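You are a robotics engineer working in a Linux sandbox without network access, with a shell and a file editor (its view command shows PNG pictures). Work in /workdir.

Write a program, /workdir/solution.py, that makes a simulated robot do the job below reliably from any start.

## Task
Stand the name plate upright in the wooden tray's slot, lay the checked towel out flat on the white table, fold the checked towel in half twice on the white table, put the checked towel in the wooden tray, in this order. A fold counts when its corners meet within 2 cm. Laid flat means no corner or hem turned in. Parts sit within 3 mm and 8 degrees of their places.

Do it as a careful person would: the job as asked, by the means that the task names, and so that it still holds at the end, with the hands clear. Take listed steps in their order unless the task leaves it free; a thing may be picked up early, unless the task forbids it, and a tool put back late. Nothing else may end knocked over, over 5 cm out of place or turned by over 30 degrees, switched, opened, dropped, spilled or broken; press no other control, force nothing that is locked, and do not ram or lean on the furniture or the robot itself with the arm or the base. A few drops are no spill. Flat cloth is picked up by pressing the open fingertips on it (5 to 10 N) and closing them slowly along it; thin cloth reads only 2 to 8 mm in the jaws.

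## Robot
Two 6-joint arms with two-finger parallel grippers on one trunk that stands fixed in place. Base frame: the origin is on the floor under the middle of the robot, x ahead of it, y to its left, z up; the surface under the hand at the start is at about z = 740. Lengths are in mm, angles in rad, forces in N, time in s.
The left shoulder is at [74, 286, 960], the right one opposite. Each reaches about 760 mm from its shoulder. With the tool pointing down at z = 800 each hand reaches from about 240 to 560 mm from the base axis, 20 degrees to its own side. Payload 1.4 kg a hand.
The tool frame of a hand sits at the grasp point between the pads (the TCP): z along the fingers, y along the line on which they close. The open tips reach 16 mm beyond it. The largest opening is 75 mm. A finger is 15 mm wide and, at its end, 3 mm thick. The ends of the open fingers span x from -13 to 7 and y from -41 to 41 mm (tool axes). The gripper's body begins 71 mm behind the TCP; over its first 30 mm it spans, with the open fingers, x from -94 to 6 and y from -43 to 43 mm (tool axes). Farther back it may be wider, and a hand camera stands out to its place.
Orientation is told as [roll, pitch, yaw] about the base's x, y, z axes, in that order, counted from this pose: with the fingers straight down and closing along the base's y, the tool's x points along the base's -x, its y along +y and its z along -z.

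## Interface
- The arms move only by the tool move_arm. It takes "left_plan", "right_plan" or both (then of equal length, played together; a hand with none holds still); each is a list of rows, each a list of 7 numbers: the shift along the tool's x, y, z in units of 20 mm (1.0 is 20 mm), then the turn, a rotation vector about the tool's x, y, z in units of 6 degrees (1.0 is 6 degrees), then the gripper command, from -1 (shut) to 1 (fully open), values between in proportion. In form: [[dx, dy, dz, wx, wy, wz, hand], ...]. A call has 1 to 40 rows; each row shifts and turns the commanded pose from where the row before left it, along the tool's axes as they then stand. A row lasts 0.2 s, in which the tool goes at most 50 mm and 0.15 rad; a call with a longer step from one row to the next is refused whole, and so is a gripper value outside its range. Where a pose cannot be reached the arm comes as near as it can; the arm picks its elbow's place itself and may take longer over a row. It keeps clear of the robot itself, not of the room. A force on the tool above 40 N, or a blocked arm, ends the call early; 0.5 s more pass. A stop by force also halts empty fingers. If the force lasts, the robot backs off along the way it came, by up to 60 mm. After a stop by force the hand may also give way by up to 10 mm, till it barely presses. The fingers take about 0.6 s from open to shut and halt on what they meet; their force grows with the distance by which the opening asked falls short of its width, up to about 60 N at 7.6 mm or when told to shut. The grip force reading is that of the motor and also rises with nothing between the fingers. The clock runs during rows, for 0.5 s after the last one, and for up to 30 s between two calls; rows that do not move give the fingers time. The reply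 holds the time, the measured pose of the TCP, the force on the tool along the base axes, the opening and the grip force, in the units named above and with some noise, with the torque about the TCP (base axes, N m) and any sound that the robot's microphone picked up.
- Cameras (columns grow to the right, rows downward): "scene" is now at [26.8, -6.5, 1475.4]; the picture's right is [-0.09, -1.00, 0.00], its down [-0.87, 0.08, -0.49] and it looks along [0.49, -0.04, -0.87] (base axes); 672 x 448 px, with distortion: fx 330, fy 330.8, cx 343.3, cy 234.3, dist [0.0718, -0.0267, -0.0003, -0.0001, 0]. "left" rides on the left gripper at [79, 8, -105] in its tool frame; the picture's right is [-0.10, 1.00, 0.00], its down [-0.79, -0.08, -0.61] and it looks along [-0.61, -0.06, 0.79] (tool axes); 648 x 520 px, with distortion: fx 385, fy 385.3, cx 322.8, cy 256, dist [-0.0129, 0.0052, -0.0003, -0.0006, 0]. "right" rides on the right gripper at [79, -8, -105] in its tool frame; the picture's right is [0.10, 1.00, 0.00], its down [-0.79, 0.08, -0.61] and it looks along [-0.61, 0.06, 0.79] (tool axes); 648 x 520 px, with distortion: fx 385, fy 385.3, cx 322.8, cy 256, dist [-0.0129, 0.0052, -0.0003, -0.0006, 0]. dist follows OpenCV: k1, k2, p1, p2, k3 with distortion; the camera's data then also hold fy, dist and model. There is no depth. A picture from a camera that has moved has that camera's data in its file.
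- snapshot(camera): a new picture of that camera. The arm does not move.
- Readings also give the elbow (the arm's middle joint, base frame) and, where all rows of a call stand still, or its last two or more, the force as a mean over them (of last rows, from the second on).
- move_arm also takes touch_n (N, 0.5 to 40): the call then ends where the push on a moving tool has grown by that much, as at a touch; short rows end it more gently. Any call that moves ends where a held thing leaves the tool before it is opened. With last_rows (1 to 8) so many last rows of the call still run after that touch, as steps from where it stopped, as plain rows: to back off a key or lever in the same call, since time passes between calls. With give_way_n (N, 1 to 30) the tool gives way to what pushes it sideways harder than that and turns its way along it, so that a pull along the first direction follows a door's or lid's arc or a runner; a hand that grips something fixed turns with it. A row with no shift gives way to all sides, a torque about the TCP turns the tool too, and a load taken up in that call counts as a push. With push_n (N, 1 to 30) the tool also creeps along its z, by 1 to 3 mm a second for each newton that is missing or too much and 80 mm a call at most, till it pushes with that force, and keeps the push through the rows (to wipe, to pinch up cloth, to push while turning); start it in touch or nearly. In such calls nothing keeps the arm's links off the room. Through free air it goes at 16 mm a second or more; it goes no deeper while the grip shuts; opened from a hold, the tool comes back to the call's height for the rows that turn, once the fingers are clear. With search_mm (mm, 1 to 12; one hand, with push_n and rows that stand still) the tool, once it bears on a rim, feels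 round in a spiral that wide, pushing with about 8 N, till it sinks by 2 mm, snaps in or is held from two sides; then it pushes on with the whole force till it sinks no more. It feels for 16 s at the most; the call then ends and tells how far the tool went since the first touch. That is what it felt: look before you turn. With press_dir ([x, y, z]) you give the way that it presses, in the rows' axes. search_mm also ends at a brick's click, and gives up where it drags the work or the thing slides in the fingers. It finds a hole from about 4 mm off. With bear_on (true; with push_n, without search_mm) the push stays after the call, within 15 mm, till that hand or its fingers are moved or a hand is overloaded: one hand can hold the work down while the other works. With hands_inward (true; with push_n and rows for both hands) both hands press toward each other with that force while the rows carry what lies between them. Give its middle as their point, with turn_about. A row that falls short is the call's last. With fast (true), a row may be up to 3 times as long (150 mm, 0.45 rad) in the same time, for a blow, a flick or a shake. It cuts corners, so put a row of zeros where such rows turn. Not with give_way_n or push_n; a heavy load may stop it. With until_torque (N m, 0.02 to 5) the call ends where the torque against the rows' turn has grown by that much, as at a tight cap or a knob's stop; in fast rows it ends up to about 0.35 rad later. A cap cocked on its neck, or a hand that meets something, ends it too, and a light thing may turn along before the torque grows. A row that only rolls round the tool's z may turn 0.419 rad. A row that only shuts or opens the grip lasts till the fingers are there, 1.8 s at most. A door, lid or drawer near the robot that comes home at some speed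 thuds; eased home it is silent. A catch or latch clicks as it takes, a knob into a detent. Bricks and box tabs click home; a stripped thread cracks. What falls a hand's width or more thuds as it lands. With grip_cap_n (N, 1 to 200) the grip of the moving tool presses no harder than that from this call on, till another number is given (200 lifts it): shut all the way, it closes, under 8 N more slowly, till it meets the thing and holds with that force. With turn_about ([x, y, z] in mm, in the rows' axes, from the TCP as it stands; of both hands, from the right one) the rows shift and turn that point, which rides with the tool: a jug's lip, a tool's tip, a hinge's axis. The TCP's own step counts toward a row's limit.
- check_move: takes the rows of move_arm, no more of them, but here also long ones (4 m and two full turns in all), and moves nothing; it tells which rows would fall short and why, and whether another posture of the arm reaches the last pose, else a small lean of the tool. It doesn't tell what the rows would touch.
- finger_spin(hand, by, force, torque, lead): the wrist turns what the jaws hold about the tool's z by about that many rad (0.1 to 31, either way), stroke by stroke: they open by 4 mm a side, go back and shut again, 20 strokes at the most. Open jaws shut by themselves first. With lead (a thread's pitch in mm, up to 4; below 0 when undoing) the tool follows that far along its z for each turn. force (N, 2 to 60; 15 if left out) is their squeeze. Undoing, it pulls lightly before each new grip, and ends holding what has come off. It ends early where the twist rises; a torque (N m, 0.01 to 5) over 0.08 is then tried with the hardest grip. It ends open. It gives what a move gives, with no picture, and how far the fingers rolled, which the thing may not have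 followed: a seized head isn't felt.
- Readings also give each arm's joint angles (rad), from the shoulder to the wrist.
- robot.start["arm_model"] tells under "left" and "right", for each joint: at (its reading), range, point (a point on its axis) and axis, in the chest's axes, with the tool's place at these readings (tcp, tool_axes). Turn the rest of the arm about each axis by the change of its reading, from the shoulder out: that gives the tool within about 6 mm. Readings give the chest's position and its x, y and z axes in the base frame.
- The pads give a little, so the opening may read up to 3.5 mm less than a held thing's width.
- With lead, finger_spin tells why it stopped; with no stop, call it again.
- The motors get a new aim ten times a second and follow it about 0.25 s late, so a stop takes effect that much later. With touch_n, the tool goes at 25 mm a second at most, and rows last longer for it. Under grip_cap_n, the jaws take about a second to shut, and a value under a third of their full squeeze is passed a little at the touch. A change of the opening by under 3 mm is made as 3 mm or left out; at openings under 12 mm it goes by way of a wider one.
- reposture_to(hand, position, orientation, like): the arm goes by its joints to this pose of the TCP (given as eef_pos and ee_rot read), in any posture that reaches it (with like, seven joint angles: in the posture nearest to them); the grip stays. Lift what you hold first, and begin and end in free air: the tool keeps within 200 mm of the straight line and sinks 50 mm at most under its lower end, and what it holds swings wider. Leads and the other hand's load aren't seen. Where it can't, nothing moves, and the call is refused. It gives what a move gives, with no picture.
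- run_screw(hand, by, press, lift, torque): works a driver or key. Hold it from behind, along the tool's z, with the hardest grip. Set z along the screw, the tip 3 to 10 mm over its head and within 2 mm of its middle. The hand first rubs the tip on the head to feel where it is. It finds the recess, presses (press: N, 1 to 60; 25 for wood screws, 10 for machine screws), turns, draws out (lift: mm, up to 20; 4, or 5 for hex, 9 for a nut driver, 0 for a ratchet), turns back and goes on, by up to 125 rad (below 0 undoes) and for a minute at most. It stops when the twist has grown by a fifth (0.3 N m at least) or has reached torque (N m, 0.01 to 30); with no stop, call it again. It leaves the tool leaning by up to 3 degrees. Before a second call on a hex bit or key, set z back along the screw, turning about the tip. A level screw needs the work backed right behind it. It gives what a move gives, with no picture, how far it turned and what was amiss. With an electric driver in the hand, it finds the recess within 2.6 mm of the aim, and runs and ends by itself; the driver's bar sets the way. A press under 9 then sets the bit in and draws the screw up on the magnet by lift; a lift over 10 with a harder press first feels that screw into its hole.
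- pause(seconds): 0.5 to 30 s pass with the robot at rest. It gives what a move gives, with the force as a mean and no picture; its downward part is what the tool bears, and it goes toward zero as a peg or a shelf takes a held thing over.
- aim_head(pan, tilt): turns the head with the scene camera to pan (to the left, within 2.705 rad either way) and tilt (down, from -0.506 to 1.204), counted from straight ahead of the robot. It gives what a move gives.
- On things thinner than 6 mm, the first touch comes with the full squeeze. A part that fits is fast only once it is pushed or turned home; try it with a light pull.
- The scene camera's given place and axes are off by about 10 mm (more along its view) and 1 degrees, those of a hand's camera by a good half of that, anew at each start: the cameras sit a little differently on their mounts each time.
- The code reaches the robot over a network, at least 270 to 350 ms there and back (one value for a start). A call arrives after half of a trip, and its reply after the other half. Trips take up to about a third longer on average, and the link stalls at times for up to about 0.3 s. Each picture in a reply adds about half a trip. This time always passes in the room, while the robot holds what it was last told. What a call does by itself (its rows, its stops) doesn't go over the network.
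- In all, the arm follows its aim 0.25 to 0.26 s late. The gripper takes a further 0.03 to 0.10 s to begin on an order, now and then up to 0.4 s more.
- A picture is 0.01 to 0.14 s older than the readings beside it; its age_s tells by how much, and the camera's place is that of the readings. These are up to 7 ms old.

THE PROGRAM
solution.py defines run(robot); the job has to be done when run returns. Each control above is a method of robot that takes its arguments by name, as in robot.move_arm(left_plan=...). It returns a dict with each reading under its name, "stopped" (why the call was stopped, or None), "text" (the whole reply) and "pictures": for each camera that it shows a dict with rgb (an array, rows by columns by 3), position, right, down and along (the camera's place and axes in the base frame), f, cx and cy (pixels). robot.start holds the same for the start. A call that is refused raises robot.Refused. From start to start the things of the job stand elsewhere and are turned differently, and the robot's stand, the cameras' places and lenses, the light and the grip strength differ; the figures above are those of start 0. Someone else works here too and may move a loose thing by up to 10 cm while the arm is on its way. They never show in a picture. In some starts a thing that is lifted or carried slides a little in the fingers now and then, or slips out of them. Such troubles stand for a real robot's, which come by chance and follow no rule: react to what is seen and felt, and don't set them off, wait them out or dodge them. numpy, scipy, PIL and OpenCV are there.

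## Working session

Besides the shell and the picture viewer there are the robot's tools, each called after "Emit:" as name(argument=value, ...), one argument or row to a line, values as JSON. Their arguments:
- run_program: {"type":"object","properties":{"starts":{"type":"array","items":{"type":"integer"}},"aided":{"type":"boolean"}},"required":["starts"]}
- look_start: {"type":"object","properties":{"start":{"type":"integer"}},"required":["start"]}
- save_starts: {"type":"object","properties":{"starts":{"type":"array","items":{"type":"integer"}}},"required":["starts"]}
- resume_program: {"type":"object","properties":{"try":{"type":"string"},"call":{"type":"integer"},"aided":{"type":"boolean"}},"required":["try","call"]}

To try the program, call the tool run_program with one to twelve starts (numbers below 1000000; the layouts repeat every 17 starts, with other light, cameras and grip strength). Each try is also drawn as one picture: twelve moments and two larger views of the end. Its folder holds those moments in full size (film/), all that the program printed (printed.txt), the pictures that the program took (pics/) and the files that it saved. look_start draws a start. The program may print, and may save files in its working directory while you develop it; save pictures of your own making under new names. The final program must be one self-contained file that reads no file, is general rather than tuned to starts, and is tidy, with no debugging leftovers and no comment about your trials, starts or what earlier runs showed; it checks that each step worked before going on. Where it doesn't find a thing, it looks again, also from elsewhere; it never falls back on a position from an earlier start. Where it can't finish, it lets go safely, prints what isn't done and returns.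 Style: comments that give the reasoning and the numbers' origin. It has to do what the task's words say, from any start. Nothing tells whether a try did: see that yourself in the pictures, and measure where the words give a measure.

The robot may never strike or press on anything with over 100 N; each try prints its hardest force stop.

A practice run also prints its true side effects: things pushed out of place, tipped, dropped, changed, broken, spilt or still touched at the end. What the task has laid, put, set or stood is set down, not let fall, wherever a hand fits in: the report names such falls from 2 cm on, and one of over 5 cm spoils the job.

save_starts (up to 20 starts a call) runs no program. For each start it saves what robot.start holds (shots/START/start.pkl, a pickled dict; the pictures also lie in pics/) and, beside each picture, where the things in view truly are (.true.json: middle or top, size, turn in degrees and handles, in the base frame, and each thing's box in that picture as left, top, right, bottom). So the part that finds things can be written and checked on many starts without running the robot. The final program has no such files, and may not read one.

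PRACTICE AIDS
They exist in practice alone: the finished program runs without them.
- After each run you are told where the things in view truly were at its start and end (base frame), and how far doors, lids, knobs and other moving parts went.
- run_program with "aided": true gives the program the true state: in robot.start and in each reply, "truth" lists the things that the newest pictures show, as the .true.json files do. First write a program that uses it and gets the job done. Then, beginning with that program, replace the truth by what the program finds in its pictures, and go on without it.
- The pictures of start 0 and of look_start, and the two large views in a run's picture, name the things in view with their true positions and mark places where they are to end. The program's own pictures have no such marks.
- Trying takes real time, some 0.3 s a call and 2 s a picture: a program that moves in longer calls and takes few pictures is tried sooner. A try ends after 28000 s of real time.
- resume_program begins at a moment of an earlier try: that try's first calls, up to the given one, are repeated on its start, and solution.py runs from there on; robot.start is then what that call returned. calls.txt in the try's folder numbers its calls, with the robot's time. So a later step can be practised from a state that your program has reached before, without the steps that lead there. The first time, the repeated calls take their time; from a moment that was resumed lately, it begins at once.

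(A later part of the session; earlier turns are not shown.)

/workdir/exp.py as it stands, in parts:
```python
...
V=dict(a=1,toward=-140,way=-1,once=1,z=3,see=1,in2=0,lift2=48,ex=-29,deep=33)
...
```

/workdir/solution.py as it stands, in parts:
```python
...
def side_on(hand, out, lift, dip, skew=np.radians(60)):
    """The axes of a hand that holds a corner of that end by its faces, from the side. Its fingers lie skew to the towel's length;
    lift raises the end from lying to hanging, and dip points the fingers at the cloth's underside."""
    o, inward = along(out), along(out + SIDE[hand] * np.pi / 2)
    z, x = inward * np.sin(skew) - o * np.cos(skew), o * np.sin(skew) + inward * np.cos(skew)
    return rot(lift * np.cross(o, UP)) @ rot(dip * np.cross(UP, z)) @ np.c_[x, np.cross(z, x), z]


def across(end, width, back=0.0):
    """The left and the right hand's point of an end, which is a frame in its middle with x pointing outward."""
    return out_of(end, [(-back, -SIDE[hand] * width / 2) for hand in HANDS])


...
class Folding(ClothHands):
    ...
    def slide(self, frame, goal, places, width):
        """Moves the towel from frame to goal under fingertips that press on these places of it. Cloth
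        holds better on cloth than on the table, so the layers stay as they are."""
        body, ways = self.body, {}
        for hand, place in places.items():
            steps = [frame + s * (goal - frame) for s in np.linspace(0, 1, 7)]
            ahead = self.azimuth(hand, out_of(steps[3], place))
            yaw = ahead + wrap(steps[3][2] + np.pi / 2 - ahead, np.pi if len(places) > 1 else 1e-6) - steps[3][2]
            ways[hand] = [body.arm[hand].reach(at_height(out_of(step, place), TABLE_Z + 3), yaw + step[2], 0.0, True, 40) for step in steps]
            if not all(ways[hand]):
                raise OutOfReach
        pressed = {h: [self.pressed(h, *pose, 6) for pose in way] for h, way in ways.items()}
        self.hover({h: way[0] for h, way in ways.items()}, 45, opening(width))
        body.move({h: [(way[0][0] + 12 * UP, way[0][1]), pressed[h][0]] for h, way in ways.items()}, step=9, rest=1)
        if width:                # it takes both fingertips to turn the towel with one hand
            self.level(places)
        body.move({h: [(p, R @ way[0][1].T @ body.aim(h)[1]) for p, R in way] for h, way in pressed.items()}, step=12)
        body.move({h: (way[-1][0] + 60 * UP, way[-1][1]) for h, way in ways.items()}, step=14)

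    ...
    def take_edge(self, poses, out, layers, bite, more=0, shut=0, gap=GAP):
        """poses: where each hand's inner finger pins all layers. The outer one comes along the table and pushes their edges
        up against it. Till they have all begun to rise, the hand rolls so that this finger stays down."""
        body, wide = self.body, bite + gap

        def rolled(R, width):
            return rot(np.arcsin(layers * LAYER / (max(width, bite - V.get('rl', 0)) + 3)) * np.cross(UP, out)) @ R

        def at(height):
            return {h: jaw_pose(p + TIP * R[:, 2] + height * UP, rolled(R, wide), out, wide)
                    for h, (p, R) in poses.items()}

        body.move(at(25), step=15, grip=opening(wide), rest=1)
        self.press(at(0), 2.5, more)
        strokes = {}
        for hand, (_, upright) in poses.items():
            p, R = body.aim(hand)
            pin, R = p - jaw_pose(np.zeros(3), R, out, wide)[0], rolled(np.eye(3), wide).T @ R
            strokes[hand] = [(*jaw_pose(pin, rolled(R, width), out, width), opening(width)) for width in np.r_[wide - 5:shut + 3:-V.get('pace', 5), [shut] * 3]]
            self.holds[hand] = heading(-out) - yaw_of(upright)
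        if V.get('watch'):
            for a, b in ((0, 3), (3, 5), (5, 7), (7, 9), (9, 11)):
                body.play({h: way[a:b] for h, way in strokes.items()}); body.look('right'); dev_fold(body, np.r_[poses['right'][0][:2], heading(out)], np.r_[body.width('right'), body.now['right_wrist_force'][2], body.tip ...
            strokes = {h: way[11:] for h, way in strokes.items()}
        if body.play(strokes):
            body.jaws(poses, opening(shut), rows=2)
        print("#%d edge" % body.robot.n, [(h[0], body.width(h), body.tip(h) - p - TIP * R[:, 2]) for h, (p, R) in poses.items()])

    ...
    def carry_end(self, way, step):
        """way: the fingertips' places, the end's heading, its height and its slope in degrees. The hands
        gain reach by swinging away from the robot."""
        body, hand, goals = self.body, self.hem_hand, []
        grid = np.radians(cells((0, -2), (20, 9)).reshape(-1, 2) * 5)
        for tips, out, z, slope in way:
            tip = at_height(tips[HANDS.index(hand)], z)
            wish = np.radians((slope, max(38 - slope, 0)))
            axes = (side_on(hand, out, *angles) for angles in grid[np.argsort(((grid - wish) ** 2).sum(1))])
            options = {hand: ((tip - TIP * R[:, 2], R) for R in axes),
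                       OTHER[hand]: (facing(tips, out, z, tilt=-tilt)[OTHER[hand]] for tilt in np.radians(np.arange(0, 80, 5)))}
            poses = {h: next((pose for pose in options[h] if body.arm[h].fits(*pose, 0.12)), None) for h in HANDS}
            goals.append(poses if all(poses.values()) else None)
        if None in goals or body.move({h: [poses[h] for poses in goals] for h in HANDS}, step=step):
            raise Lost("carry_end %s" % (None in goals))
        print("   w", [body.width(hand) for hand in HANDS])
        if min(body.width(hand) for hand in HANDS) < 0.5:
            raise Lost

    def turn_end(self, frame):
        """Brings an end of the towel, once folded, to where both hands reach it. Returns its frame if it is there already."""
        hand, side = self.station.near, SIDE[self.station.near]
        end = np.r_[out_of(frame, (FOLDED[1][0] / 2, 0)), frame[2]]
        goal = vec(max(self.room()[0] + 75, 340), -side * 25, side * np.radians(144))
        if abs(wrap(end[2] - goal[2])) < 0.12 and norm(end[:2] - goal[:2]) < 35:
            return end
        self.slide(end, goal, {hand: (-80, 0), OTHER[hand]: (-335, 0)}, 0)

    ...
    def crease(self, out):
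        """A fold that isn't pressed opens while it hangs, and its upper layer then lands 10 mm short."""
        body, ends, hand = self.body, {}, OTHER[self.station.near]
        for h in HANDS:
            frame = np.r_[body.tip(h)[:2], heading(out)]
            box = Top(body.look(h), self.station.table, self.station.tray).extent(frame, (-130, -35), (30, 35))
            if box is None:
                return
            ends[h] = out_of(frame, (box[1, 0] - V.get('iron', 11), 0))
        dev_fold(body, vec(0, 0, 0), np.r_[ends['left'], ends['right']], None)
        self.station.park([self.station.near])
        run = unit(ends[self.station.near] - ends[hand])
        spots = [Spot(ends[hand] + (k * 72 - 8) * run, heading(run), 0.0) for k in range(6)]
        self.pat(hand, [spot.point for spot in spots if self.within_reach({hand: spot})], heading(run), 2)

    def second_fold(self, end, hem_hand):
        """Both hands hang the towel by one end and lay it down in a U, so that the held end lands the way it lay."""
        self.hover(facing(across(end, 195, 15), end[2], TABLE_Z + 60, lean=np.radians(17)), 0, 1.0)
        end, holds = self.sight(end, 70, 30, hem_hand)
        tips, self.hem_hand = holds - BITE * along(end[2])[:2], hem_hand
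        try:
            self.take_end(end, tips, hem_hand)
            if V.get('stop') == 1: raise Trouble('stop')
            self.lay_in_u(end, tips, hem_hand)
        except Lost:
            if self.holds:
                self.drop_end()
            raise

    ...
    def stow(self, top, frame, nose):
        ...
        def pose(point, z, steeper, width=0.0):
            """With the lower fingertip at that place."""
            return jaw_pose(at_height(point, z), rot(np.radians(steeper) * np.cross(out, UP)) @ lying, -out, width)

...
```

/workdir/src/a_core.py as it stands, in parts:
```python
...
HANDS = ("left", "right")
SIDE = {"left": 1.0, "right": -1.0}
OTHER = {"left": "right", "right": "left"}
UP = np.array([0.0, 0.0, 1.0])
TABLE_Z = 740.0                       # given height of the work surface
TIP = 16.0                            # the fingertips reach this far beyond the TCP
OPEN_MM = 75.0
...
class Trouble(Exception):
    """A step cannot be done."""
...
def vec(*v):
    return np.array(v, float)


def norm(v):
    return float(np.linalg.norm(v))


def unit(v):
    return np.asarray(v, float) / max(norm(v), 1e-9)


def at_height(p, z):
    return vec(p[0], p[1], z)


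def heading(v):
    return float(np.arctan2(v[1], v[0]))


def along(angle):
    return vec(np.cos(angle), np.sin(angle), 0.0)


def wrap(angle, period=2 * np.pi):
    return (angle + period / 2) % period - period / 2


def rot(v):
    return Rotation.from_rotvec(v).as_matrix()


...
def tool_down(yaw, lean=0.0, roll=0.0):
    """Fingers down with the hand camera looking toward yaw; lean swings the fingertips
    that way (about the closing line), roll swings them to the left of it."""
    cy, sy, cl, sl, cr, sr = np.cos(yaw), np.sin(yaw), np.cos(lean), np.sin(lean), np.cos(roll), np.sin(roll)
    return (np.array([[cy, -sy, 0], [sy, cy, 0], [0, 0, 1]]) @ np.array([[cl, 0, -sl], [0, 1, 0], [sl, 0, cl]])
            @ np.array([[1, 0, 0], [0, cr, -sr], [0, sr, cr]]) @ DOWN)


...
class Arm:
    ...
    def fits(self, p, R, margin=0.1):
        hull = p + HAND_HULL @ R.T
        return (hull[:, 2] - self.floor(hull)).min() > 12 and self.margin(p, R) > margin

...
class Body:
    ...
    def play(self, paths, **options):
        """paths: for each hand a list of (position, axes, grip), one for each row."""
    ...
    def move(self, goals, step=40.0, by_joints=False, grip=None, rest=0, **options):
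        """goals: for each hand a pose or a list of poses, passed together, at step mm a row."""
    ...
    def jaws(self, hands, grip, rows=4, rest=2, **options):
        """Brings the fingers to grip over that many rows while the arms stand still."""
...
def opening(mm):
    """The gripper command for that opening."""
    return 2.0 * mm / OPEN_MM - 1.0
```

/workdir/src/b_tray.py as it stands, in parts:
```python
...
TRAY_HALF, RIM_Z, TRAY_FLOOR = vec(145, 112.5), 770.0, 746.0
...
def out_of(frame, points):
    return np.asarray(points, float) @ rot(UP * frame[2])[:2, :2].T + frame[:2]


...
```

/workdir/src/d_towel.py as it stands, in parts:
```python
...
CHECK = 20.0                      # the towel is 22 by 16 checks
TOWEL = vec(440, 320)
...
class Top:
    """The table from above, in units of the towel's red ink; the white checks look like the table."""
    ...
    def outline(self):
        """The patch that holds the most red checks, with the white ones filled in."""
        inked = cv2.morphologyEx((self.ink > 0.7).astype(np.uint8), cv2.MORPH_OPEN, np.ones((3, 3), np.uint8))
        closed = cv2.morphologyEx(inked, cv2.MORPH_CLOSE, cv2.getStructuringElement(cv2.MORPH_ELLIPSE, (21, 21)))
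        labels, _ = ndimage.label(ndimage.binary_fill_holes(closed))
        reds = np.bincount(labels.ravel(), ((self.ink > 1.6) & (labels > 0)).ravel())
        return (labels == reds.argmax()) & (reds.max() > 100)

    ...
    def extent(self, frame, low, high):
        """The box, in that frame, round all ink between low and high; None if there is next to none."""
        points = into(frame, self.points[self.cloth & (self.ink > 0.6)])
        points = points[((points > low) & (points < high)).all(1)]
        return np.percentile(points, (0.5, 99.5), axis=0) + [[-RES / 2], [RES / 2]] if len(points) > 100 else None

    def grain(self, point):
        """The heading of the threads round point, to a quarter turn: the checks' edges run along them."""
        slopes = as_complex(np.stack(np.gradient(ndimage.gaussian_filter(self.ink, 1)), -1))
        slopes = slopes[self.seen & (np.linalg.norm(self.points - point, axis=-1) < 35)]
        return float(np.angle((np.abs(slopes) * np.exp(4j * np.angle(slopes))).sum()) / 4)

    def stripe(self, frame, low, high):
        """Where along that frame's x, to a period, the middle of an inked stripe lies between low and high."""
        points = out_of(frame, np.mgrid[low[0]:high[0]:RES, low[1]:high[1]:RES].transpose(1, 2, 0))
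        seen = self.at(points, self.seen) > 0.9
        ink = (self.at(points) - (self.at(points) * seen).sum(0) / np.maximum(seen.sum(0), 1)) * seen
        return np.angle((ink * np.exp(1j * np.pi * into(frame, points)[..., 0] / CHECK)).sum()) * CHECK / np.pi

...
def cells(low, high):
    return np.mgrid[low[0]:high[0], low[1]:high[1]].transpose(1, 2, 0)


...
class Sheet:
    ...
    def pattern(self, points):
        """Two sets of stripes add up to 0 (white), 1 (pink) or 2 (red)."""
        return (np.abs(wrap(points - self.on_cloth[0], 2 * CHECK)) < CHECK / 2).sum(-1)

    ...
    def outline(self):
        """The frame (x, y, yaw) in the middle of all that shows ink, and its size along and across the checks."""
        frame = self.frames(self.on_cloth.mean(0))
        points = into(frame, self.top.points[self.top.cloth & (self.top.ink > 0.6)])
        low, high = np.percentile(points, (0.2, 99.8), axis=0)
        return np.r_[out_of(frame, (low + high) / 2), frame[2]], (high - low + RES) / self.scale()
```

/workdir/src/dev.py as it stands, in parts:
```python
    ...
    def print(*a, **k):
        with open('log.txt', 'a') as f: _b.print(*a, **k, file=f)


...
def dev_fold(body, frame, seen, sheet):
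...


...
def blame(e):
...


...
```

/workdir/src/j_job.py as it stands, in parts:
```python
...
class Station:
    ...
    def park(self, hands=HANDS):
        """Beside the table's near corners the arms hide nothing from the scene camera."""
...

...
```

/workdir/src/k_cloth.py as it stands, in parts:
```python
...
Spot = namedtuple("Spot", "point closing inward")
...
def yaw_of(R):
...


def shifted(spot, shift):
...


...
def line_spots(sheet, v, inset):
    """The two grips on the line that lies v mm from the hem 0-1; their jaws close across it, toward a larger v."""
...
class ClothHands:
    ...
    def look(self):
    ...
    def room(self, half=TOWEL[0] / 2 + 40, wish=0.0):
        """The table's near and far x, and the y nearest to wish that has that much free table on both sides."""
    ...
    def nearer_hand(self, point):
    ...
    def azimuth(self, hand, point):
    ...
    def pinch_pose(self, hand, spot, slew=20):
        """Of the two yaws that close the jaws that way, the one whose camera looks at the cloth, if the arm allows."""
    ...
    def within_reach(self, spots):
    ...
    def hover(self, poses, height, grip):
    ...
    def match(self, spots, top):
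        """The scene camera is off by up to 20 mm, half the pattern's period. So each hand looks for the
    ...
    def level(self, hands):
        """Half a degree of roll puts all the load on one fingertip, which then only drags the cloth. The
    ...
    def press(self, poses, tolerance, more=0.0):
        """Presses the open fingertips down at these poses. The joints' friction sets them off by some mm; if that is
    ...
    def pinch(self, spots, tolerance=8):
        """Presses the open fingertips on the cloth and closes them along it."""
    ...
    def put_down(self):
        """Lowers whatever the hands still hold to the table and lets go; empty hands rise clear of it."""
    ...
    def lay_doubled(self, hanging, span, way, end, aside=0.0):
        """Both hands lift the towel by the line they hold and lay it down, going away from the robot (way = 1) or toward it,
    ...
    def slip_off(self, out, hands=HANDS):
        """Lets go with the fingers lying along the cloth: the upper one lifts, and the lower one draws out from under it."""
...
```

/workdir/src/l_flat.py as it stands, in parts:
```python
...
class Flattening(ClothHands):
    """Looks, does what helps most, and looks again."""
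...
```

```bash
cd /workdir && ls runs 2>/dev/null | tail -3; ls -d */ ; d=$(ls -d */*140* | head -1); echo $d; grep -v "level\|offset" $d/log.txt | cut -c1-210 | head -90
```

```text
138_start5
139_start5
140_start5
__pycache__/
old/
pics/
runs/
shots/
src/
start0/
tmp/
tools/
runs/140_start5
#2 t394 FOLD [519. 155.] -142.0 [436. 157.] 44 true 222,72,2 223,71,1 -215,67,0 -209,68,3 z [6, 6, 2, 0] 9 gaps [1, 7, 431, 438, 437, 432]
   end [ 2.6 -2.5] [ -1.9 158.6] [ 3.4 -2.9] [293.2  82.5] [392.8 -40.9]
   end [0.2 0.1] [ -1.6 158.6] [ 3.2 -2.8] [293.   82.2] [392.8 -41. ]
#5 t400 FOLD [343.  21.] -142.0 [ -2. 159.] None true 1,74,2 2,74,1 -435,73,0 -429,74,3 z [6, 6, 2, 0] 9 gaps [1, 7, 431, 438, 437, 432]
   miss [-1.8  1.8  0. ]
#12 edge [('l', 4.3, array([-1.9, -2.6, -0.5]))]
#15 t420 FOLD [343.  21.] -142.0 [-75.  92.] None true -19,68,55 -17,64,52 -429,73,0 -424,75,4 z [5, 24, 55, 0] 60 gaps [6, 7, 407, 415, 413, 410]
False [-71.4  36.1] 764.1031102137729 [3.2, 1.1, -0.5]
#18 t423 FOLD [343.  21.] -142.0 [0. 0.] None true -25,71,47 -20,67,45 -429,73,0 -424,75,4 z [5, 25, 47, 0] 61 gaps [6, 7, 401, 411, 407, 405]
   laid [array([2.2, 0.1, 2.1])]
#22 t430 FOLD [343.  21.] -142.0 [0. 0.] None true -22,70,0 -40,69,5 -429,73,0 -424,75,4 z [5, 0, 0, 0] 40 gaps [19, 7, 402, 389, 407, 383]
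#25 t433 FOLD [343.  21.] -142.0 [0. 0.] None true 5,68,23 2,67,21 -429,73,0 -424,75,3 z [5, 0, 23, 0] 27 gaps [4, 6, 430, 432, 436, 426]
[-39.5  46.1] 754.917903565696 2.3
#28 t436 FOLD [343.  21.] -142.0 [0. 0.] None true 3,67,34 1,66,31 -429,73,0 -424,75,3 z [5, 0, 34, 0] 38 gaps [4, 6, 429, 431, 434, 426]
   miss [-3.8  2.  -0. ]
   miss [-0.1 -1.1 -0. ]
#35 edge [('l', 5.1, array([ 1.7, -6.4, -1.1]))]
#37 t451 FOLD [343.  21.] -142.0 [0. 0.] None true 2,63,42 1,64,35 -424,69,0 -419,71,3 z [4, 1, 42, 0] 42 gaps [7, 6, 424, 427, 429, 422]
   w [4.7, 2.3]
   w [4.7, 2.3]
   w [4.7, 2.3]
#43 t463 FOLD [0. 0.] 0.0 [0. 0.] None true 218,-85,459 215,-81,456 232,-102,31 244,-90,34 z [432, 31, 47, 410] 459 gaps [5, 17, 425, 425, 428, 423]
   w [4.7, 2.3]
#45 t472 FOLD [0. 0.] 0.0 [0. 0.] None true 611,-78,197 609,-72,197 351,-87,2 366,-96,0 z [157, 0, 2, 138] 197 gaps [6, 17, 314, 323, 325, 313]
   w [4.3, 2.3]
   end [-5.  13.8] [-12.3 158.1] [-1.   0.6] [349.1  65.2] [360.7 -92.9]
   end [ 0.  -0.2] [-12.7 158.2] [-0.5  0.1] [349.2  65.5] [360.6 -92.8]
#48 t476 FOLD [355. -14.] -180.0 [-13. 158.] None true -54,65,128 -52,61,126 3,73,2 -11,82,0 z [0, 0, 2, 15] 132 gaps [4, 17, 135, 136, 138, 134]
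   w [4.3, 2.3]
#51 t482 FOLD [355. -14.] -180.0 [-39.  51.] None true 3,73,44 2,74,37 3,73,2 -11,82,0 z [7, 2, 44, 0] 44 gaps [7, 17, 47, 35, 42, 40]
   slip [(array([393.5, -64.7, 758.2]), np.float64(52.0))]
#54 t486 FOLD [355. -14.] -180.0 [0. 0.] None true 2,69,6 2,77,3 3,73,2 -11,82,0 z [5, 2, 3, 1] 35 gaps [8, 17, 20, 4, 5, 15]
   laid [array([ 2.7, -3.3,  3.3])]
#59 t493 FOLD [355. -14.] -180.0 [0. 0.] None true 12,75,3 13,76,1 6,72,0 -8,80,0 z [3, 0, 1, 1] 25 gaps [2, 17, 21, 8, 7, 22]
#63 t508 FOLD [355. -14.] -180.0 [0. 0.] None true 12,76,2 15,75,1 7,71,0 -6,79,0 z [3, 0, 1, 1] 25 gaps [3, 16, 19, 9, 7, 22]
#65 t513 FOLD [454. -10.] 185.0 [214. 175.] 20 true 118,70,2 121,68,1 113,65,0 100,74,0 z [3, 0, 1, 1] 25 gaps [3, 16, 19, 9, 7, 22]
#72 t535 FOLD [428.  68.] 48.0 [214. 166.] 20 true 109,77,2 111,76,0 104,72,0 89,81,0 z [0, 15, 4, 0] 25 gaps [3, 16, 20, 8, 7, 22]
#79 t552 FOLD [410.  64.] 9.0 [220. 170.] 23 true 108,74,2 110,74,0 102,70,0 88,78,0 z [0, 15, 4, 0] 25 gaps [2, 16, 20, 8, 7, 22]
#85 t567 FOLD [409.  63.] 1.0 [220. 172.] 23 true 108,74,2 110,72,0 103,68,0 88,77,0 z [0, 14, 4, 0] 25 gaps [3, 17, 20, 8, 8, 22]
  settle r 10 0.1
#90 t576 FOLD [415. -20.] -89.0 [ 4. 35.] None true -157,104,2 -155,106,0 -151,99,0 -160,84,0 z [0, 14, 4, 0] 25 gaps [3, 17, 20, 8, 8, 22]
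   miss [-1.7  1.2  0. ]
#99 edge [('l', 6.6, array([-4.9, -1.5, -1.6]))]
#102 t596 FOLD [415. -20.] -89.0 [6. 0.] None true -157,88,2 -156,93,0 -151,89,0 -158,75,0 z [0, 44, 44, 0] 70 gaps [5, 15, 13, 6, 6, 18]
False [394.7  30.6 772.5] [-0.6, -2.0, 0.5]
#106 t603 FOLD [415. -20.] -89.0 [0. 0.] None true -159,88,2 -157,93,1 -152,89,0 -159,75,0 z [1, 33, 54, 0] 69 gaps [5, 15, 13, 6, 7, 18]
   laid [array([ 4.6, -1.6,  4. ])]
#111 t614 FOLD [415. -20.] -89.0 [0. 0.] None true -162,91,2 -160,96,1 -155,92,0 -162,78,0 z [1, 12, 18, 0] 32 gaps [5, 15, 13, 6, 7, 18]
#113 t618 FOLD [415. -20.] -89.0 [4. 0.] None true -164,91,2 -162,96,1 -156,92,0 -163,78,0 z [1, 13, 19, 0] 43 gaps [5, 15, 13, 7, 8, 18]
#116 t623 FOLD [ 470. -421.] -0.0 [0. 0.] None true 73,304,1 78,300,0 74,291,0 60,300,0 z [1, 11, 35, 45] 91 gaps [6, 16, 13, 9, 13, 18]
#119 t628 FOLD [ 470. -421.] -0.0 [0. 0.] None true 84,106,12 89,103,10 87,88,7 71,107,14 z [10, 20, 38, 48] 93 gaps [6, 25, 13, 15, 18, 18]
#121 t632 FOLD [ 470. -421.] -0.0 [4. 0.] None true 86,78,7 91,76,6 89,61,7 72,81,6 z [6, 21, 21, 15] 56 gaps [5, 26, 14, 15, 17, 19]
#125 t638 FOLD [ 470. -421.] -0.0 [0. 0.] None true 86,78,7 91,76,6 89,61,7 72,81,6 z [6, 20, 17, 13] 30 gaps [5, 26, 14, 15, 17, 19]
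```

```bash
cd /workdir && mkdir -p old/src_140 && cp src/*.py old/src_140/ && cat > src/m_fold.py <<'EOF'


# ---------------------------------------------------------------- steps 3 and 4: folding, and into the tray

FOLDED = {1: vec(437, 157), 2: vec(220, 166)}      # as measured: each fold's bend takes up a few mm
HALF = FOLDED[1][1] / 2
LAYER = 1.15                        # the cloth's thickness, as felt
STACK_Z = TABLE_Z + 2 * LAYER + 3   # a leaning fingertip on two layers: it touches with its edge
BITE = 39.0                         # less than two checks of cloth slide under the finger instead of rising
GAP = 11.0                          # the outer finger comes down this far beyond the hems
END_SPAN, END_LEAN = 114.0, np.radians(30)         # leaning apart, two grippers that face each other come to 95 mm
HEM_INSET = 24.0                    # corners more than 30 mm from a grip droop and get tucked under


def facing(hand, tip, out, z, tilt=0.0, lean=END_LEAN):
    """A hand's pose at an end of the towel that points along the heading out, leaning away from the
    other hand; tilt swings the fingertips outward."""
    R = rot(tilt * along(out - np.pi / 2)) @ tool_down(out + SIDE[hand] * np.pi / 2, lean)
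    return at_height(tip, z) - TIP * R[:, 2], R


def side_on(hand, out, lift, dip, skew=60):
    """The axes of a hand that holds a corner of that end by its faces, from the side. Its fingers lie skew to the towel's
    length; lift raises the end from lying to hanging, and dip points the fingers at the cloth's underside (degrees)."""
    o, inward, (lift, dip, skew) = along(out), along(out + SIDE[hand] * np.pi / 2), np.radians((lift, dip, skew))
    z, x = inward * np.sin(skew) - o * np.cos(skew), o * np.sin(skew) + inward * np.cos(skew)
    return rot(lift * np.cross(o, UP)) @ rot(dip * np.cross(UP, z)) @ np.c_[x, np.cross(z, x), z]


def across(end, width, back=0.0):
    """The left and the right hand's point of an end, which is a frame in its middle with x pointing outward."""
    return out_of(end, [(-back, -SIDE[hand] * width / 2) for hand in HANDS])


def jaw_pose(tip, R, out, width):
    """The pose in which one of two fingertips, that far apart, is at tip, and the other one lies toward out."""
    return tip + width / 2 * R[:, 1] * np.sign(R[:, 1] @ out) - TIP * R[:, 2], R


class Folding(ClothHands):
    """The first fold is made by lifting the towel by the fold line. A pinch doesn't take several layers surely, and
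    layers that are pushed up into a tent shift by 12 mm unless a fold joins them. So from then on the hand on the
    tray's side holds the towel by its faces, and the other one lifts the edge for it."""

    def __init__(self, station):
        super().__init__(station)
        self.hand, self.helper, self.side = station.near, OTHER[station.near], SIDE[station.near]
        self.folds = 0
        self.toward = 0.0         # the heading of the folded towel's length: its outline doesn't tell the two ends apart

    def run(self):
        """Looks, does the next step, and looks again. A fold that went wrong is undone by laying the towel out anew."""
        restarts = 0
        for _ in range(30):
            try:
                if self.folds == 0:
                    self.first_fold(Flattening(self.station).run())
                    continue
                if self.folds == 2 and self.stowed():
                    return
                top, frame = self.packet()
                if frame is None:
                    self.folds, restarts = 0, restarts + 1
                    if restarts > V.get('restarts', 2):
                        break
                elif self.folds == 1:
                    if (end := self.turn_end(frame)) is not None:
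                        self.second_fold(end)
                elif self.turn_packet(frame):
                    self.stow(top, frame)
            except Lost as lost:
                blame(lost)
                self.put_down()
        raise Trouble("the towel is not in the tray" if self.folds == 2 else "the towel is not folded twice")

    def packet(self):
        """The view, and the folded towel's frame, with x along its length; None for the frame if the size is wrong."""
        top = self.look()
        sheets = top.sheets()
        if not sheets:
            return top, None
        frame, size = sheets[0].outline()
        if size[0] < size[1]:
            frame, size = frame + (0, 0, np.pi / 2), size[::-1]
        frame[2] = self.toward + wrap(frame[2] - self.toward, np.pi)
        dev_fold(self.body, frame, size, 'packet%d' % self.folds)
        return top, frame if (np.abs(size - FOLDED[self.folds]) < 22).all() else None

    def slide(self, frame, goal, places, width):
        """Moves the towel from frame to goal under fingertips that press on these places of it. Cloth
        holds better on cloth than on the table, so the layers stay as they are."""
        body, ways = self.body, {}
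        steps = [frame + s * (goal - frame) for s in np.linspace(0, 1, 7)]
        for hand, place in places.items():
            ahead = self.azimuth(hand, out_of(steps[3], place))
            yaw = ahead - steps[3][2] + (0 if width else wrap(steps[3][2] + np.pi / 2 - ahead, np.pi))
            ways[hand] = [body.arm[hand].reach(at_height(out_of(step, place), TABLE_Z + 3), yaw + step[2], 0.0, True, 40)
                          for step in steps]
            if not all(ways[hand]):
                raise OutOfReach
        pressed = {h: [self.pressed(h, *pose, 6) for pose in way] for h, way in ways.items()}
        self.hover({h: way[0] for h, way in ways.items()}, 45, opening(width))
        body.move({h: [(way[0][0] + 12 * UP, way[0][1]), pressed[h][0]] for h, way in ways.items()}, step=9, rest=1)
        if width:                # it takes both fingertips to turn the towel with one hand
            self.level(places)
        body.move({h: [(p, R @ way[0][1].T @ body.aim(h)[1]) for p, R in way] for h, way in pressed.items()}, step=12)
        body.move({h: (way[-1][0] + 60 * UP, way[-1][1]) for h, way in ways.items()}, step=14)
        self.toward = frame[2] + 0.7 * (goal[2] - frame[2])       # the fingertips slip by about a quarter of the turn

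    def take_edge(self, pose, out, layers, bite):
        """pose: where the helper's inner finger pins all layers. The outer one comes along the table and pushes their edges
        up against it, into a tent. Till they have all begun to rise, the hand rolls so that this finger stays down."""
        body, hand, wide, (p, upright) = self.body, self.helper, bite + GAP, pose

        def roll(width):
            return rot(np.arcsin(layers * LAYER / (max(width, bite) + 3)) * np.cross(UP, out))

        def at(height):
            return {hand: jaw_pose(p + TIP * upright[:, 2] + height * UP, roll(wide) @ upright, out, wide)}

        body.move(at(25), step=15, grip=opening(wide), rest=1)
        self.press(at(0), 2.5)
        aim, R = body.aim(hand)
        pin, R = aim - jaw_pose(np.zeros(3), R, out, wide)[0], roll(wide).T @ R
        stroke = [(*jaw_pose(pin, roll(width) @ R, out, width), opening(width)) for width in np.r_[wide - 5:3:-5, 0, 0, 0]]
        if body.play({hand: stroke}):
            body.jaws([hand], -1.0, rows=2)
        print("#%d edge" % body.robot.n, body.width(hand), body.tip(hand) - p - TIP * upright[:, 2])
        if body.width(hand) < 0.5:
            raise Lost
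        self.holds[hand] = heading(-out) - yaw_of(upright)

    def lay_edge(self, pose, out):
        """Lets go of a tent at that pose. Only the outer finger moves, and the cloth springs after it."""
        body, hand, (p, R) = self.body, self.helper, pose
        body.move({hand: pose}, step=10, rest=1)
        body.play({hand: [(*jaw_pose(p + TIP * R[:, 2], R, out, width), opening(width + body.width(hand)))
                          for width in (0, 5, 10, 15, 20, 24, 24)]})
        self.holds.pop(hand, None)
        body.move({hand: (body.aim(hand)[0] - 45 * R[:, 2] + 15 * UP, R)}, step=12)

    def pat(self, spots, layers):
        """The helper presses a ridge flat at these spots, with its fingertips in line with it."""
        body, hand, way = self.body, self.helper, []
        for spot in spots:
            if self.within_reach({hand: spot}):
                p, R = self.pinch_pose(hand, spot)
                way += [(p + (layers * LAYER + height) * UP, R) for height in (24, -12, -12, 24)]
        if way:
            self.hover({hand: way[0]}, 25, opening(32))
            body.move({hand: way + [(way[-1][0] + 25 * UP, way[-1][1])]}, step=12)

    # ---- the first fold

    def first_fold(self, sheet):
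        """The hands lift the towel by its middle line. The corners then miss by twice the pinch's error, so each hand
        aims by the stripes that its own camera sees. It pinches 66 mm in: nearer to the hem, the pleat rucks it."""
        body, spots = self.body, line_spots(sheet, TOWEL[1] / 2, 66)
        inked = np.diff(sheet.pattern(vec((10, TOWEL[1] / 2 - 10), (10, TOWEL[1] / 2 + 10))))[0] * CHECK / 2
        shifts, views = self.match(spots, sheet.top)
        for hand in HANDS:
            spot = shifted(spots[hand], shifts[hand])
            frame, sides = np.r_[spot.point, spot.closing], np.sort(np.sin(spot.inward - spot.closing) * vec(-10, 50))
            flanks = vec(*(views[hand].stripe(frame, (x - 40, sides[0]), (x + 40, sides[1])) - inked for x in (-45, 45)))
            print("   flanks", wrap(flanks, 40))
            off = np.angle(np.exp(1j * np.pi * flanks / CHECK).sum()) * CHECK / np.pi
            spots[hand] = shifted(spot, off * along(spot.closing)[:2])
        self.pinch(spots, 2.5)
        span = norm(body.tip("left") - body.tip("right")) + 12
        self.lay_doubled(TOWEL[1] / 2, span, -1, max(self.room()[0] + 60, 360), -self.side * 60)
        self.folds, self.toward = 1, self.side * np.pi / 2
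        self.crease()

    def crease(self):
        """A fold that isn't pressed opens while it hangs, and its upper layer then lands 10 mm short."""
        ends = {}
        for hand in HANDS:
            frame = np.r_[self.body.tip(hand)[:2], np.pi]
            box = self.look_from(hand).extent(frame, (-130, -35), (30, 35))
            if box is None:
                return
            ends[hand] = out_of(frame, (box[1, 0] - 11, 0))
        dev_fold(self.body, vec(0, 0, 0), np.r_[ends['left'], ends['right']], 'crease')
        self.station.park([self.hand])
        run = unit(ends[self.hand] - ends[self.helper])
        points = [ends[self.helper] + (k * 72 - 8) * run for k in range(6)]
        self.pat([Spot(point, heading(run), self.azimuth(self.helper, point)) for point in points], 2)

    # ---- the second fold

    def turn_end(self, frame):
        """Brings an end of the towel, once folded, to where both hands reach it. Returns its frame if it is there already."""
        near, far, _ = self.room()
        end = np.r_[out_of(frame, (FOLDED[1][0] / 2, 0)), frame[2]]
        goal = vec(np.clip(340, near + 70, far - 408), -self.side * 25, self.side * np.radians(144))
        if abs(wrap(end[2] - goal[2])) < 0.12 and norm(end[:2] - goal[:2]) < 35:
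            return end
        self.slide(end, goal, {self.hand: (-80, 0), self.helper: (-335, 0)}, 0)

    def sight(self, end, back, slack):
        """Each hand's camera finds the corner on its side. Returns the end's frame, and the points of the
        end's edge at which the hands hold it."""
        views = {hand: self.look_from(hand) for hand in HANDS}
        for reach in (slack, 18):
            turns = [wrap(close.grain(point) - end[2], np.pi / 2) for point, close in zip(across(end, 100, 25), views.values())]
            end, corners = end + (0, 0, np.mean(turns)), []
            for hand, close in views.items():
                sides = np.sort(-SIDE[hand] * vec(HALF - 45 - reach / 2, HALF + reach + 8))
                box = close.extent(end, (-back, sides[0]), (reach + 8, sides[1]))
                if box is None:
                    raise Lost
                corners.append(vec(box[1, 0], box[int(SIDE[hand] < 0), 1]))
            shift, run, corners = np.mean(corners, 0), corners[1] - corners[0], out_of(end, corners)
            print("   end", shift, run, np.degrees(turns), *corners)
            if np.abs(shift).max() > reach + 4 or abs(run[0]) > 25 or abs(run[1] - 2 * HALF) > 25:
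                raise Lost
            end = np.r_[corners.mean(0), end[2]]
        dev_fold(self.body, end, run, 'sight')
        first = -self.side * (run[1] / 2 - HEM_INSET)
        return end, out_of(end, [(-SIDE[h] * run[0] / 2, first + self.side * END_SPAN * (h == self.helper)) for h in HANDS])

    def second_fold(self, end):
        """Both hands hang the towel by one end and lay it down in a U, so that the held end lands the way it lay."""
        self.hover({hand: facing(hand, tip, end[2], TABLE_Z + 60, lean=np.radians(17))
                    for hand, tip in zip(HANDS, across(end, 195, 15))}, 0, 1.0)
        end, edge = self.sight(end, 70, 30)
        tips = edge - BITE * along(end[2])[:2]
        try:
            self.take_end(end, tips)
            tips, end = self.lay_in_u(end, tips)
            self.folds, self.toward = 2, np.pi
        finally:
            if any(self.body.tip(hand)[2] > TABLE_Z + 70 for hand in self.holds):
                end = vec(max(self.room()[0] + 110, 400), 0, np.pi)
                tips = across(end, END_SPAN)
            if self.holds:
                self.land(end, tips)

    def take_end(self, end, tips):
        """The helper lifts the end near its open side, and the other hand slips a finger into the arch
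        that this makes. Then the helper lets go, and takes the closed side in a tent."""
        body, hand, helper, out = self.body, self.hand, self.helper, along(end[2])
        hold, tent = tips[::int(self.side)]
        inward, wide = unit(tent - hold), 42

        def lying(point, z, skew=70, dip=33, width=wide):
            """With the lower fingertip at that place."""
            return jaw_pose(at_height(point, z), side_on(hand, end[2], 0, dip, skew), UP, width)

        mouth = hold - 24 * out[:2] + 4 * inward          # where the arch is highest
        self.hover({hand: lying(mouth - 62 * inward, TABLE_Z)}, 45, opening(wide))
        p, R = facing(helper, hold + 34 * inward, end[2], STACK_Z)
        self.take_edge((p, R), out, 2, BITE)
        body.move({helper: (p + 52 * UP - 10 * out, R), hand: lying(mouth - 55 * inward, TABLE_Z + 8)}, step=10)
        body.move({hand: [lying(mouth - back * inward, TABLE_Z + 4) for back in (40, 0)]}, step=8, rest=1)
        dev_see(body, hand, end, 'under')
        self.lay_edge((p + 30 * UP - 2 * out, R), out)
        hold = hold + V.get('hx', 3) * out[:2] + V.get('hy', 2) * inward
        body.move({helper: (body.aim(helper)[0] + 60 * at_height(inward, 0), R), hand: lying(hold, TABLE_Z + 5, 60)}, step=8)
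        body.play({hand: [(*lying(hold, TABLE_Z + 6, 60, 38 - 5 * width / wide, width + 3), opening(width))
                          for width in np.r_[wide - 8:0:-8, 0, 0, 0]]})
        self.holds[hand] = 0.0
        dev_see(body, hand, end, 'faces')
        if body.width(hand) < 0.5:
            raise Lost
        self.take_edge(facing(helper, tent, end[2], STACK_Z), out, 2, BITE)

    def carry_end(self, way, step):
        """way: the fingertips' places, the end's heading, its height and its slope in degrees. The hands
        gain reach by swinging away from the robot."""
        body, goals = self.body, {hand: [] for hand in HANDS}
        grid = cells((0, -2), (20, 9)).reshape(-1, 2) * 5
        for tips, out, z, slope in way:
            hold, tent = tips[::int(self.side)]
            order = np.argsort(((grid - (slope, max(38 - slope, 0))) ** 2).sum(1))
            axes = (side_on(self.hand, out, *angles) for angles in grid[order])
            options = {self.hand: ((at_height(hold, z) - TIP * R[:, 2], R) for R in axes),
                       self.helper: (facing(self.helper, tent, out, z, -tilt) for tilt in np.radians(np.arange(0, 80, 5)))}
            for hand in HANDS:
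                goals[hand].append(next((pose for pose in options[hand] if body.arm[hand].fits(*pose, 0.12)), None))
        if not all(goals["left"] + goals["right"]):
            raise OutOfReach
        stopped = body.move(goals, step=step)
        print("   w", [body.width(hand) for hand in HANDS], stopped)
        if stopped or min(body.width(hand) for hand in HANDS) < 0.5:
            raise Lost

    def lay_in_u(self, end, tips):
        """Lays the lower half going away from the robot, and comes back over it. Returns where the
        fingertips are to land, and the frame of the lower end."""
        out, square = along(end[2])[:2], end[2] + wrap(np.pi - end[2])
        start, far = max(240, self.room()[0] + 5), 655            # as near as the stand and as far as the arms allow
        top, high = TABLE_Z + FOLDED[1][0] - BITE + 25, TABLE_Z + 170

        def at(x, z, slope=78):
            return across(vec(x, 0, square), END_SPAN), square, z, slope

        def arc(goal, out, angle, slope):
            sin, cos = np.sin(np.radians(angle)), np.cos(np.radians(angle))
            return goal + (at(far, 0)[0] - goal) * (1 - sin), out, STACK_Z + 12 + (high - STACK_Z - 12) * cos ** 1.3, slope

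        self.carry_end([(tips - 2 * out, end[2], STACK_Z + 22, 8), (tips - 25 * out, end[2], STACK_Z + 80, 40)], 12)
        self.carry_end([at(430, 950, 65), at(400, top), at(start, top)], 20)
        dev_see(self.body, 'scene', vec(0, 0, 0), 'hang')
        # The lower hems first brush along the table, which sweeps them back. Then the hands outrun what
        # they pay out, so the lower half is dragged straight by about 50 mm.
        way = [at(start + 120 * s, top - 12 - 40 * s) for s in np.linspace(0, 1, 4)]
        way += [at(start + 120 + s * (far - start - 120), top - 57 - (top - 57 - high) * s ** 1.2) for s in np.linspace(0, 1, 7)[1:]]
        end = vec(far - 305, 0, square)
        self.carry_end(way + [arc(across(end, END_SPAN, BITE), square, angle, 65) for angle in (13, 26, 41, 55)], 15)
        end, edge = self.sight(end, 60, 40)
        # The corners come to lie 40 mm beyond the fingertips; the aim is between the lower two, of which the outer one shows.
        tips = edge + out_of(vec(0, 0, end[2]), [(-V.get('hs', 45) if hand == self.hand else -V.get('ss', 44), V.get('by', 0) * self.side) for hand in HANDS])
        self.carry_end([arc(tips, end[2], 64, 42), arc(tips, end[2], 75, 25)], 15)
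        return tips, end

    def land(self, end, tips):
        """The tent spreads as it opens, which would push the corners on. So the other hand lets go last."""
        body, hand, helper, out = self.body, self.hand, self.helper, along(end[2])
        hold, tent = tips[::int(self.side)]
        R = side_on(hand, end[2], 0, 38)
        body.move({helper: facing(helper, tent, end[2], STACK_Z + 9), hand: jaw_pose(at_height(hold, STACK_Z + 5), R, UP, 4)},
                  step=10, rest=1)
        dev_see(body, hand, end, 'low')
        self.lay_edge(facing(helper, tent, end[2], STACK_Z + 7, np.radians(35)), out)
        self.slip_off(-unit(R[:, 2] * (1, 1, 0)), [hand])
        dev_see(body, hand, end, 'off')
        self.station.park([hand])
        points = across(np.r_[tips.mean(0), end[2]], 90, -6)
        self.pat([Spot(point, end[2] + np.pi / 2, self.azimuth(helper, point)) for point in points], 4)
        dev_see(body, helper, end, 'patted')

    # ---- into the tray

    def turn_packet(self, frame):
        """Turns the closed side toward the tray, with room for a hand between the two and for the other hand's
        finger before the second fold. Returns whether the towel lies so already."""
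        beside = HALF + max(TRAY_HALF[1] - self.side * self.station.tray[1] + 125, -20)
        goal = vec(max(402, self.room()[0] + 150), -self.side * beside, 0.0)
        if np.abs((frame - goal) / (20, 25, 0.1)).max() < 1:
            return True
        goal[2] = frame[2] - np.clip(1.15 * frame[2], -2, 2)
        self.slide(frame, goal, {self.nearer_hand(frame + goal): (0, 0)}, 70)

    def stow(self, top, frame):
        """The helper lifts the second fold a little. The other hand slips a finger under the closed side, takes it by its
        faces and draws the towel in over the rim, low down: layers that hang free fan out."""
        body, tray, hand, helper, side = self.body, self.station.tray, self.hand, self.helper, self.side
        edge = np.r_[out_of(frame, (0, side * HALF)), frame[2] + side * np.pi / 2]
        shifts, views = self.match({hand: Spot(edge[:2], edge[2], frame[2])}, top)
        edge[:2] += shifts[hand]
        box = views[hand].extent(edge, (-50, -35), (30, 35))
        if box is None:
            raise Lost
        middle, out, ahead = np.r_[out_of(edge, (box[1, 0], 0)), 0], along(edge[2]), along(frame[2])
        dev_fold(body, frame, box[1], 'side')

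        # The fingers also point 40 degrees away from the robot, or they wouldn't reach the farthest tray.
        lying = rot(side * np.radians(20) * UP) @ rot(np.radians(50) * np.cross(UP, out)) @ tool_down(frame[2], np.radians(15))

        def pose(point, z, steeper=0, width=0.0):
            """With the lower fingertip at that place."""
            return jaw_pose(at_height(point, z), rot(np.radians(steeper) * np.cross(out, UP)) @ lying, -out, width)

        deep, beyond, bite = V.get('deep', 30), V.get('v', 20), 30
        entry, hold = middle - deep * out - 30 * ahead, middle - deep * out + beyond * ahead
        self.hover({hand: pose(entry + 110 * out, TABLE_Z, 0, OPEN_MM)}, 45, 1.0)
        nose = np.r_[(middle - FOLDED[2][0] / 2 * ahead - 35 * out)[:2], frame[2] + np.pi]
        self.hover({helper: facing(helper, out_of(nose, (-12, 0)), nose[2], TABLE_Z, lean=np.radians(20))}, 45, 1.0)
        box = self.look_from(helper).extent(nose, (-50, -25), (30, 25))
        if box is None:
            raise Lost
        p, R = facing(helper, out_of(nose, (box[1, 0] - bite, 0)), nose[2], STACK_Z + 2 * LAYER)
        self.take_edge((p, R), -ahead, 4, bite)
        body.move({helper: (p + 55 * UP + 8 * ahead, R)}, step=10)
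        body.move({hand: [pose(point, TABLE_Z + 3, 0, OPEN_MM) for point in (entry + (deep + 15) * out, entry, hold)]}, step=10)
        dev_see(body, hand, frame, 'under2')
        self.lay_edge((p + 3 * UP, R), -ahead)
        self.station.park([helper])
        body.play({hand: [(*pose(hold, TABLE_Z + 4, 0, width + 4), opening(width)) for width in np.r_[66:0:-9, 0, 0, 0]]})
        dev_see(body, hand, frame, 'faces2')
        place, z, steeper = hold[:2], TABLE_Z + 6, 0
        if body.width(hand) > 1.5:
            way = [out_of(tray, (beyond - 5, side * y)) for y in (-TRAY_HALF[1] - 80, -60, 0, HALF - deep - 7, HALF - deep + 8)]
            place, z, steeper = way[4], TRAY_FLOOR + 10, 20
            body.move({hand: [pose(hold, TABLE_Z + 25), pose(way[0], RIM_Z + 30)]}, step=14)
            dev_see(body, hand, tray, 'rim')
            body.move({hand: [pose(way[1], RIM_Z + 30, 5), pose(way[2], RIM_Z + 30, 10), pose(way[3], RIM_Z, 15), pose(place, z, steeper)]}, step=11)
        # The lower finger draws out along the tray's floor and rises before it meets the wall.
        body.play({hand: [(*pose(place + back * out[:2], z + up, steeper, width), opening(width + 4)) for width, back, up in
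                          ((8, 0, 0), (16, 0, 0), (24, 0, 0), (24, 6, 3), (24, 12, 7), (24, 18, 12), (24, 24, 20), (24, 30, 35), (24, 36, 60))]})
        body.move({hand: (body.aim(hand)[0] + 60 * UP, body.aim(hand)[1])}, step=20)

    def stowed(self):
        """Whether checks cover the tray's floor, and none show on the table or over the rim."""
        self.station.park()
        view = self.body.look("scene")
        dev_fold(self.body, self.station.tray, vec(0, 0), 'stowed?')
        return in_tray(view, self.station.tray) and not Top(view, self.station.table, self.station.tray).cloth.any()
EOF
cat tools/off.py; ls runs/140_start5/*.pkl | tail -4; ls runs/135_start5/*scene*.pkl | tail -2; sed -n 90,163p src/b_tray.py
```

```text
"""offline helpers: the program's namespace and a Body without a robot"""
import sys,glob,pickle,types; sys.path.insert(0,'/workdir/tools')
from pk import load,thing
from mont import mont
src=''.join(open(f).read() for f in sorted(glob.glob('/workdir/src/[a-z]_*.py')))
exec(compile(src,'sol','exec'),globals())
np.set_printoptions(precision=1,suppress=True,linewidth=220)
def body(i=0):
    return Body(types.SimpleNamespace(start=pickle.load(open(f'/workdir/shots/{i%17}/start.pkl','rb'))))
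def views(b,pat):
    rs=[load(f) for f in sorted(glob.glob(pat))]
    vs=[b.correct(View(r['pic'],r['cam'])) for r in rs]
    for v,r in zip(vs,rs):
        v.rec=r
        if v.camera in HANDS: v.opening=r['state'].get(v.camera+'_grip_width',75)
    return vs
def dots(v,uv,col=(0,255,0),im=None,r=1):
    im=v.rgb[:,:,::-1].copy() if im is None else im
    for p in np.reshape(uv,(-1,2)): cv2.circle(im,(int(p[0]*8),int(p[1]*8)),r*8,col,-1,cv2.LINE_AA,3)
    return im
def calibrated(i,run='024'):
    cal=pickle.load(open('/workdir/tmp/cal.pkl','rb')); b=body(i); t,b.mount,e=cal[i]
    for h in HANDS: b.arm[h].error=e[h]
    vs=views(b,f'/workdir/runs/{run}_start{i}/s*.pkl')
    for h in HANDS: b.fingers[h]=find_fingers([v for v in vs[:9] if v.camera==h])[1]
    return b,[b.correct(v) for v in vs],t
def plane(v,o,a,c,ha,hc,res):
    A,C=np.meshgrid(np.arange(-ha,ha+1e-6,res),np.arange(-hc,hc+1e-6,res))
    uv=v.project(o+A[...,None]*a+C[...,None]*c).astype(np.float32)
    return cv2.remap(v.rgb[:,:,::-1].copy(),uv[...,0],uv[...,1],cv2.INTER_CUBIC)
def tried(run,i):
    b=body(i); d=f'/workdir/runs/{run}_start{i}'; t,b.mount,e,*rest=pickle.load(open(d+'/cal.pkl','rb')); b.table=rest[0] if rest else None
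    for h in HANDS: b.arm[h].error=e[h]
    vs=views(b,d+'/s*.pkl')
    return b,dict(zip([int(f.split('/s')[-1][:3]) for f in sorted(glob.glob(d+'/s*.pkl'))],vs)),t
runs/140_start5/s119_scene.pkl
runs/140_start5/s121_right.pkl
runs/140_start5/s123_right.pkl
runs/140_start5/s125_scene.pkl
runs/135_start5/s041_scene.pkl
runs/135_start5/s047_scene.pkl
    for u, v in view.project(apexes(view, OPEN_MM)).astype(int):
        window = ratio[v - 60:v + 60, u - 70:u + 70]
        labels, _ = ndimage.label(window < 0.5 * (1 + np.percentile(window, 4)))
        rows, columns = np.nonzero(labels == np.bincount(labels.ravel(), (labels > 0).ravel() / window.ravel()).argmax())
        tops.append((columns[rows <= rows.min() + 2].mean() + u - 70, rows.min() + v - 60))
    return np.array(tops)


def camera_rays(view, pixels):
    return view.rays(pixels) @ view.R


def tray_pose(view, near=None):
    """The tray's (x, y, yaw) from one view, or None. The box tells its two ends apart."""
    pixels = wood_outline(view, near)
    if pixels is None:
        return None
    rays = camera_rays(view, pixels)
    points = view.on_level(pixels, RIM_Z)[:, :2]
    guesses = [near] if near is not None else [np.r_[0.5 * (points.min(0) + points.max(0)), yaw]
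                                               for yaw in np.arange(-4, 4) * np.pi / 4]
    # The fourth unknown is a margin in pixels: an uncalibrated camera shows the tray too large or small.
    fit = min((optimize.least_squares(lambda t: tray_miss(view, rays, t[:3]) - t[3], np.r_[guess, 0], loss="soft_l1",
                                      x_scale=[1, 1, 0.01, 1]) for guess in guesses), key=lambda r: r.cost)
    return np.r_[fit.x[:2], wrap(fit.x[2])] if np.median(np.abs(fit.fun)) < 1.5 and abs(fit.x[3]) < 7 else None


def calibrate(body, views, tray, touches=()):
    """Finds the tray's pose, the cameras' mounts and the wrists' offsets together, so that every view
    shows the same tray. The priors are the stated errors of the cameras and of the readings. Also
    returns the camera of each view that agrees. touches: (hand, side, reading) for each time that
    the open fingertip on that side bore on the table."""
    body.mount = {camera: np.zeros(6) for camera in body.mount}
    own = {hand: [body.correct(view) for view in views if view.camera == hand] for hand in HANDS}
    tips = {hand: find_fingertips(own[hand]) for hand in HANDS}

    def tip_misses(hand):
        view = body.correct(own[hand][0])
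        return (view.project(apexes(view, OPEN_MM)) - tips[hand]).ravel() / 1.5

    # First the fingertips alone, to know which part of each picture the fingers hide.
    for hand in HANDS:
        def mount_misses(x):
            body.mount[hand] = x * CAMERA_SPREAD
            return np.r_[x, tip_misses(hand)]
        mount_misses(optimize.least_squares(mount_misses, np.zeros(6)).x)
    outlines = [(view, wood_outline(body.correct(view), tray)) for view in views]
    outlines = [(view, camera_rays(view, pixels)) for view, pixels in outlines if pixels is not None]
    cameras = list(body.mount)
    spread = np.r_[100, 100, 1, [0.4] * 3, 10, 10, 14, [0.018] * 3,
                   CAMERA_SPREAD, CAMERA_SPREAD, [0.008, 0.008, 0.008, 0.03, 0.04, 0.08] * 2]

    def residuals(x, soft):
        values = x * spread
        for k, camera in enumerate(cameras):
            body.mount[camera] = values[6 + 6 * k:12 + 6 * k]
        for k, hand in enumerate(HANDS):
            body.arm[hand].error = values[24 + 6 * k:30 + 6 * k]
        parts = [x]
        for view, rays in outlines:
            # The outline's pixels lie about 0.8 inside the edge; values[3:6] adjust this to each camera's blur.
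            miss = tray_miss(body.correct(view), rays, tray + values[:3]) + 0.8 - values[3 + cameras.index(view.camera)]
            parts.append(miss / (1 + (miss / soft) ** 2) ** 0.35 * (0.6 if view.camera == "scene" else 0.25))
        for hand, side, reading in touches:
            p, R = body.arm[hand].true(*reading)
            parts.append([((p + R @ (TOE * (1, side, 1)))[2] - TABLE_Z) / 0.15])
        return np.concatenate(parts + [tip_misses(hand) for hand in HANDS])

    x = np.zeros(len(spread))
    for soft in (30.0, 4.0, 1.5):
        x = optimize.least_squares(residuals, x, args=(soft,), max_nfev=12).x
    residuals(x, 1.5)
    tray = tray + (x * spread)[:3]
    return tray, [view.camera for view, rays in outlines if np.median(np.abs(tray_miss(view, rays, tray))) < 3]
```

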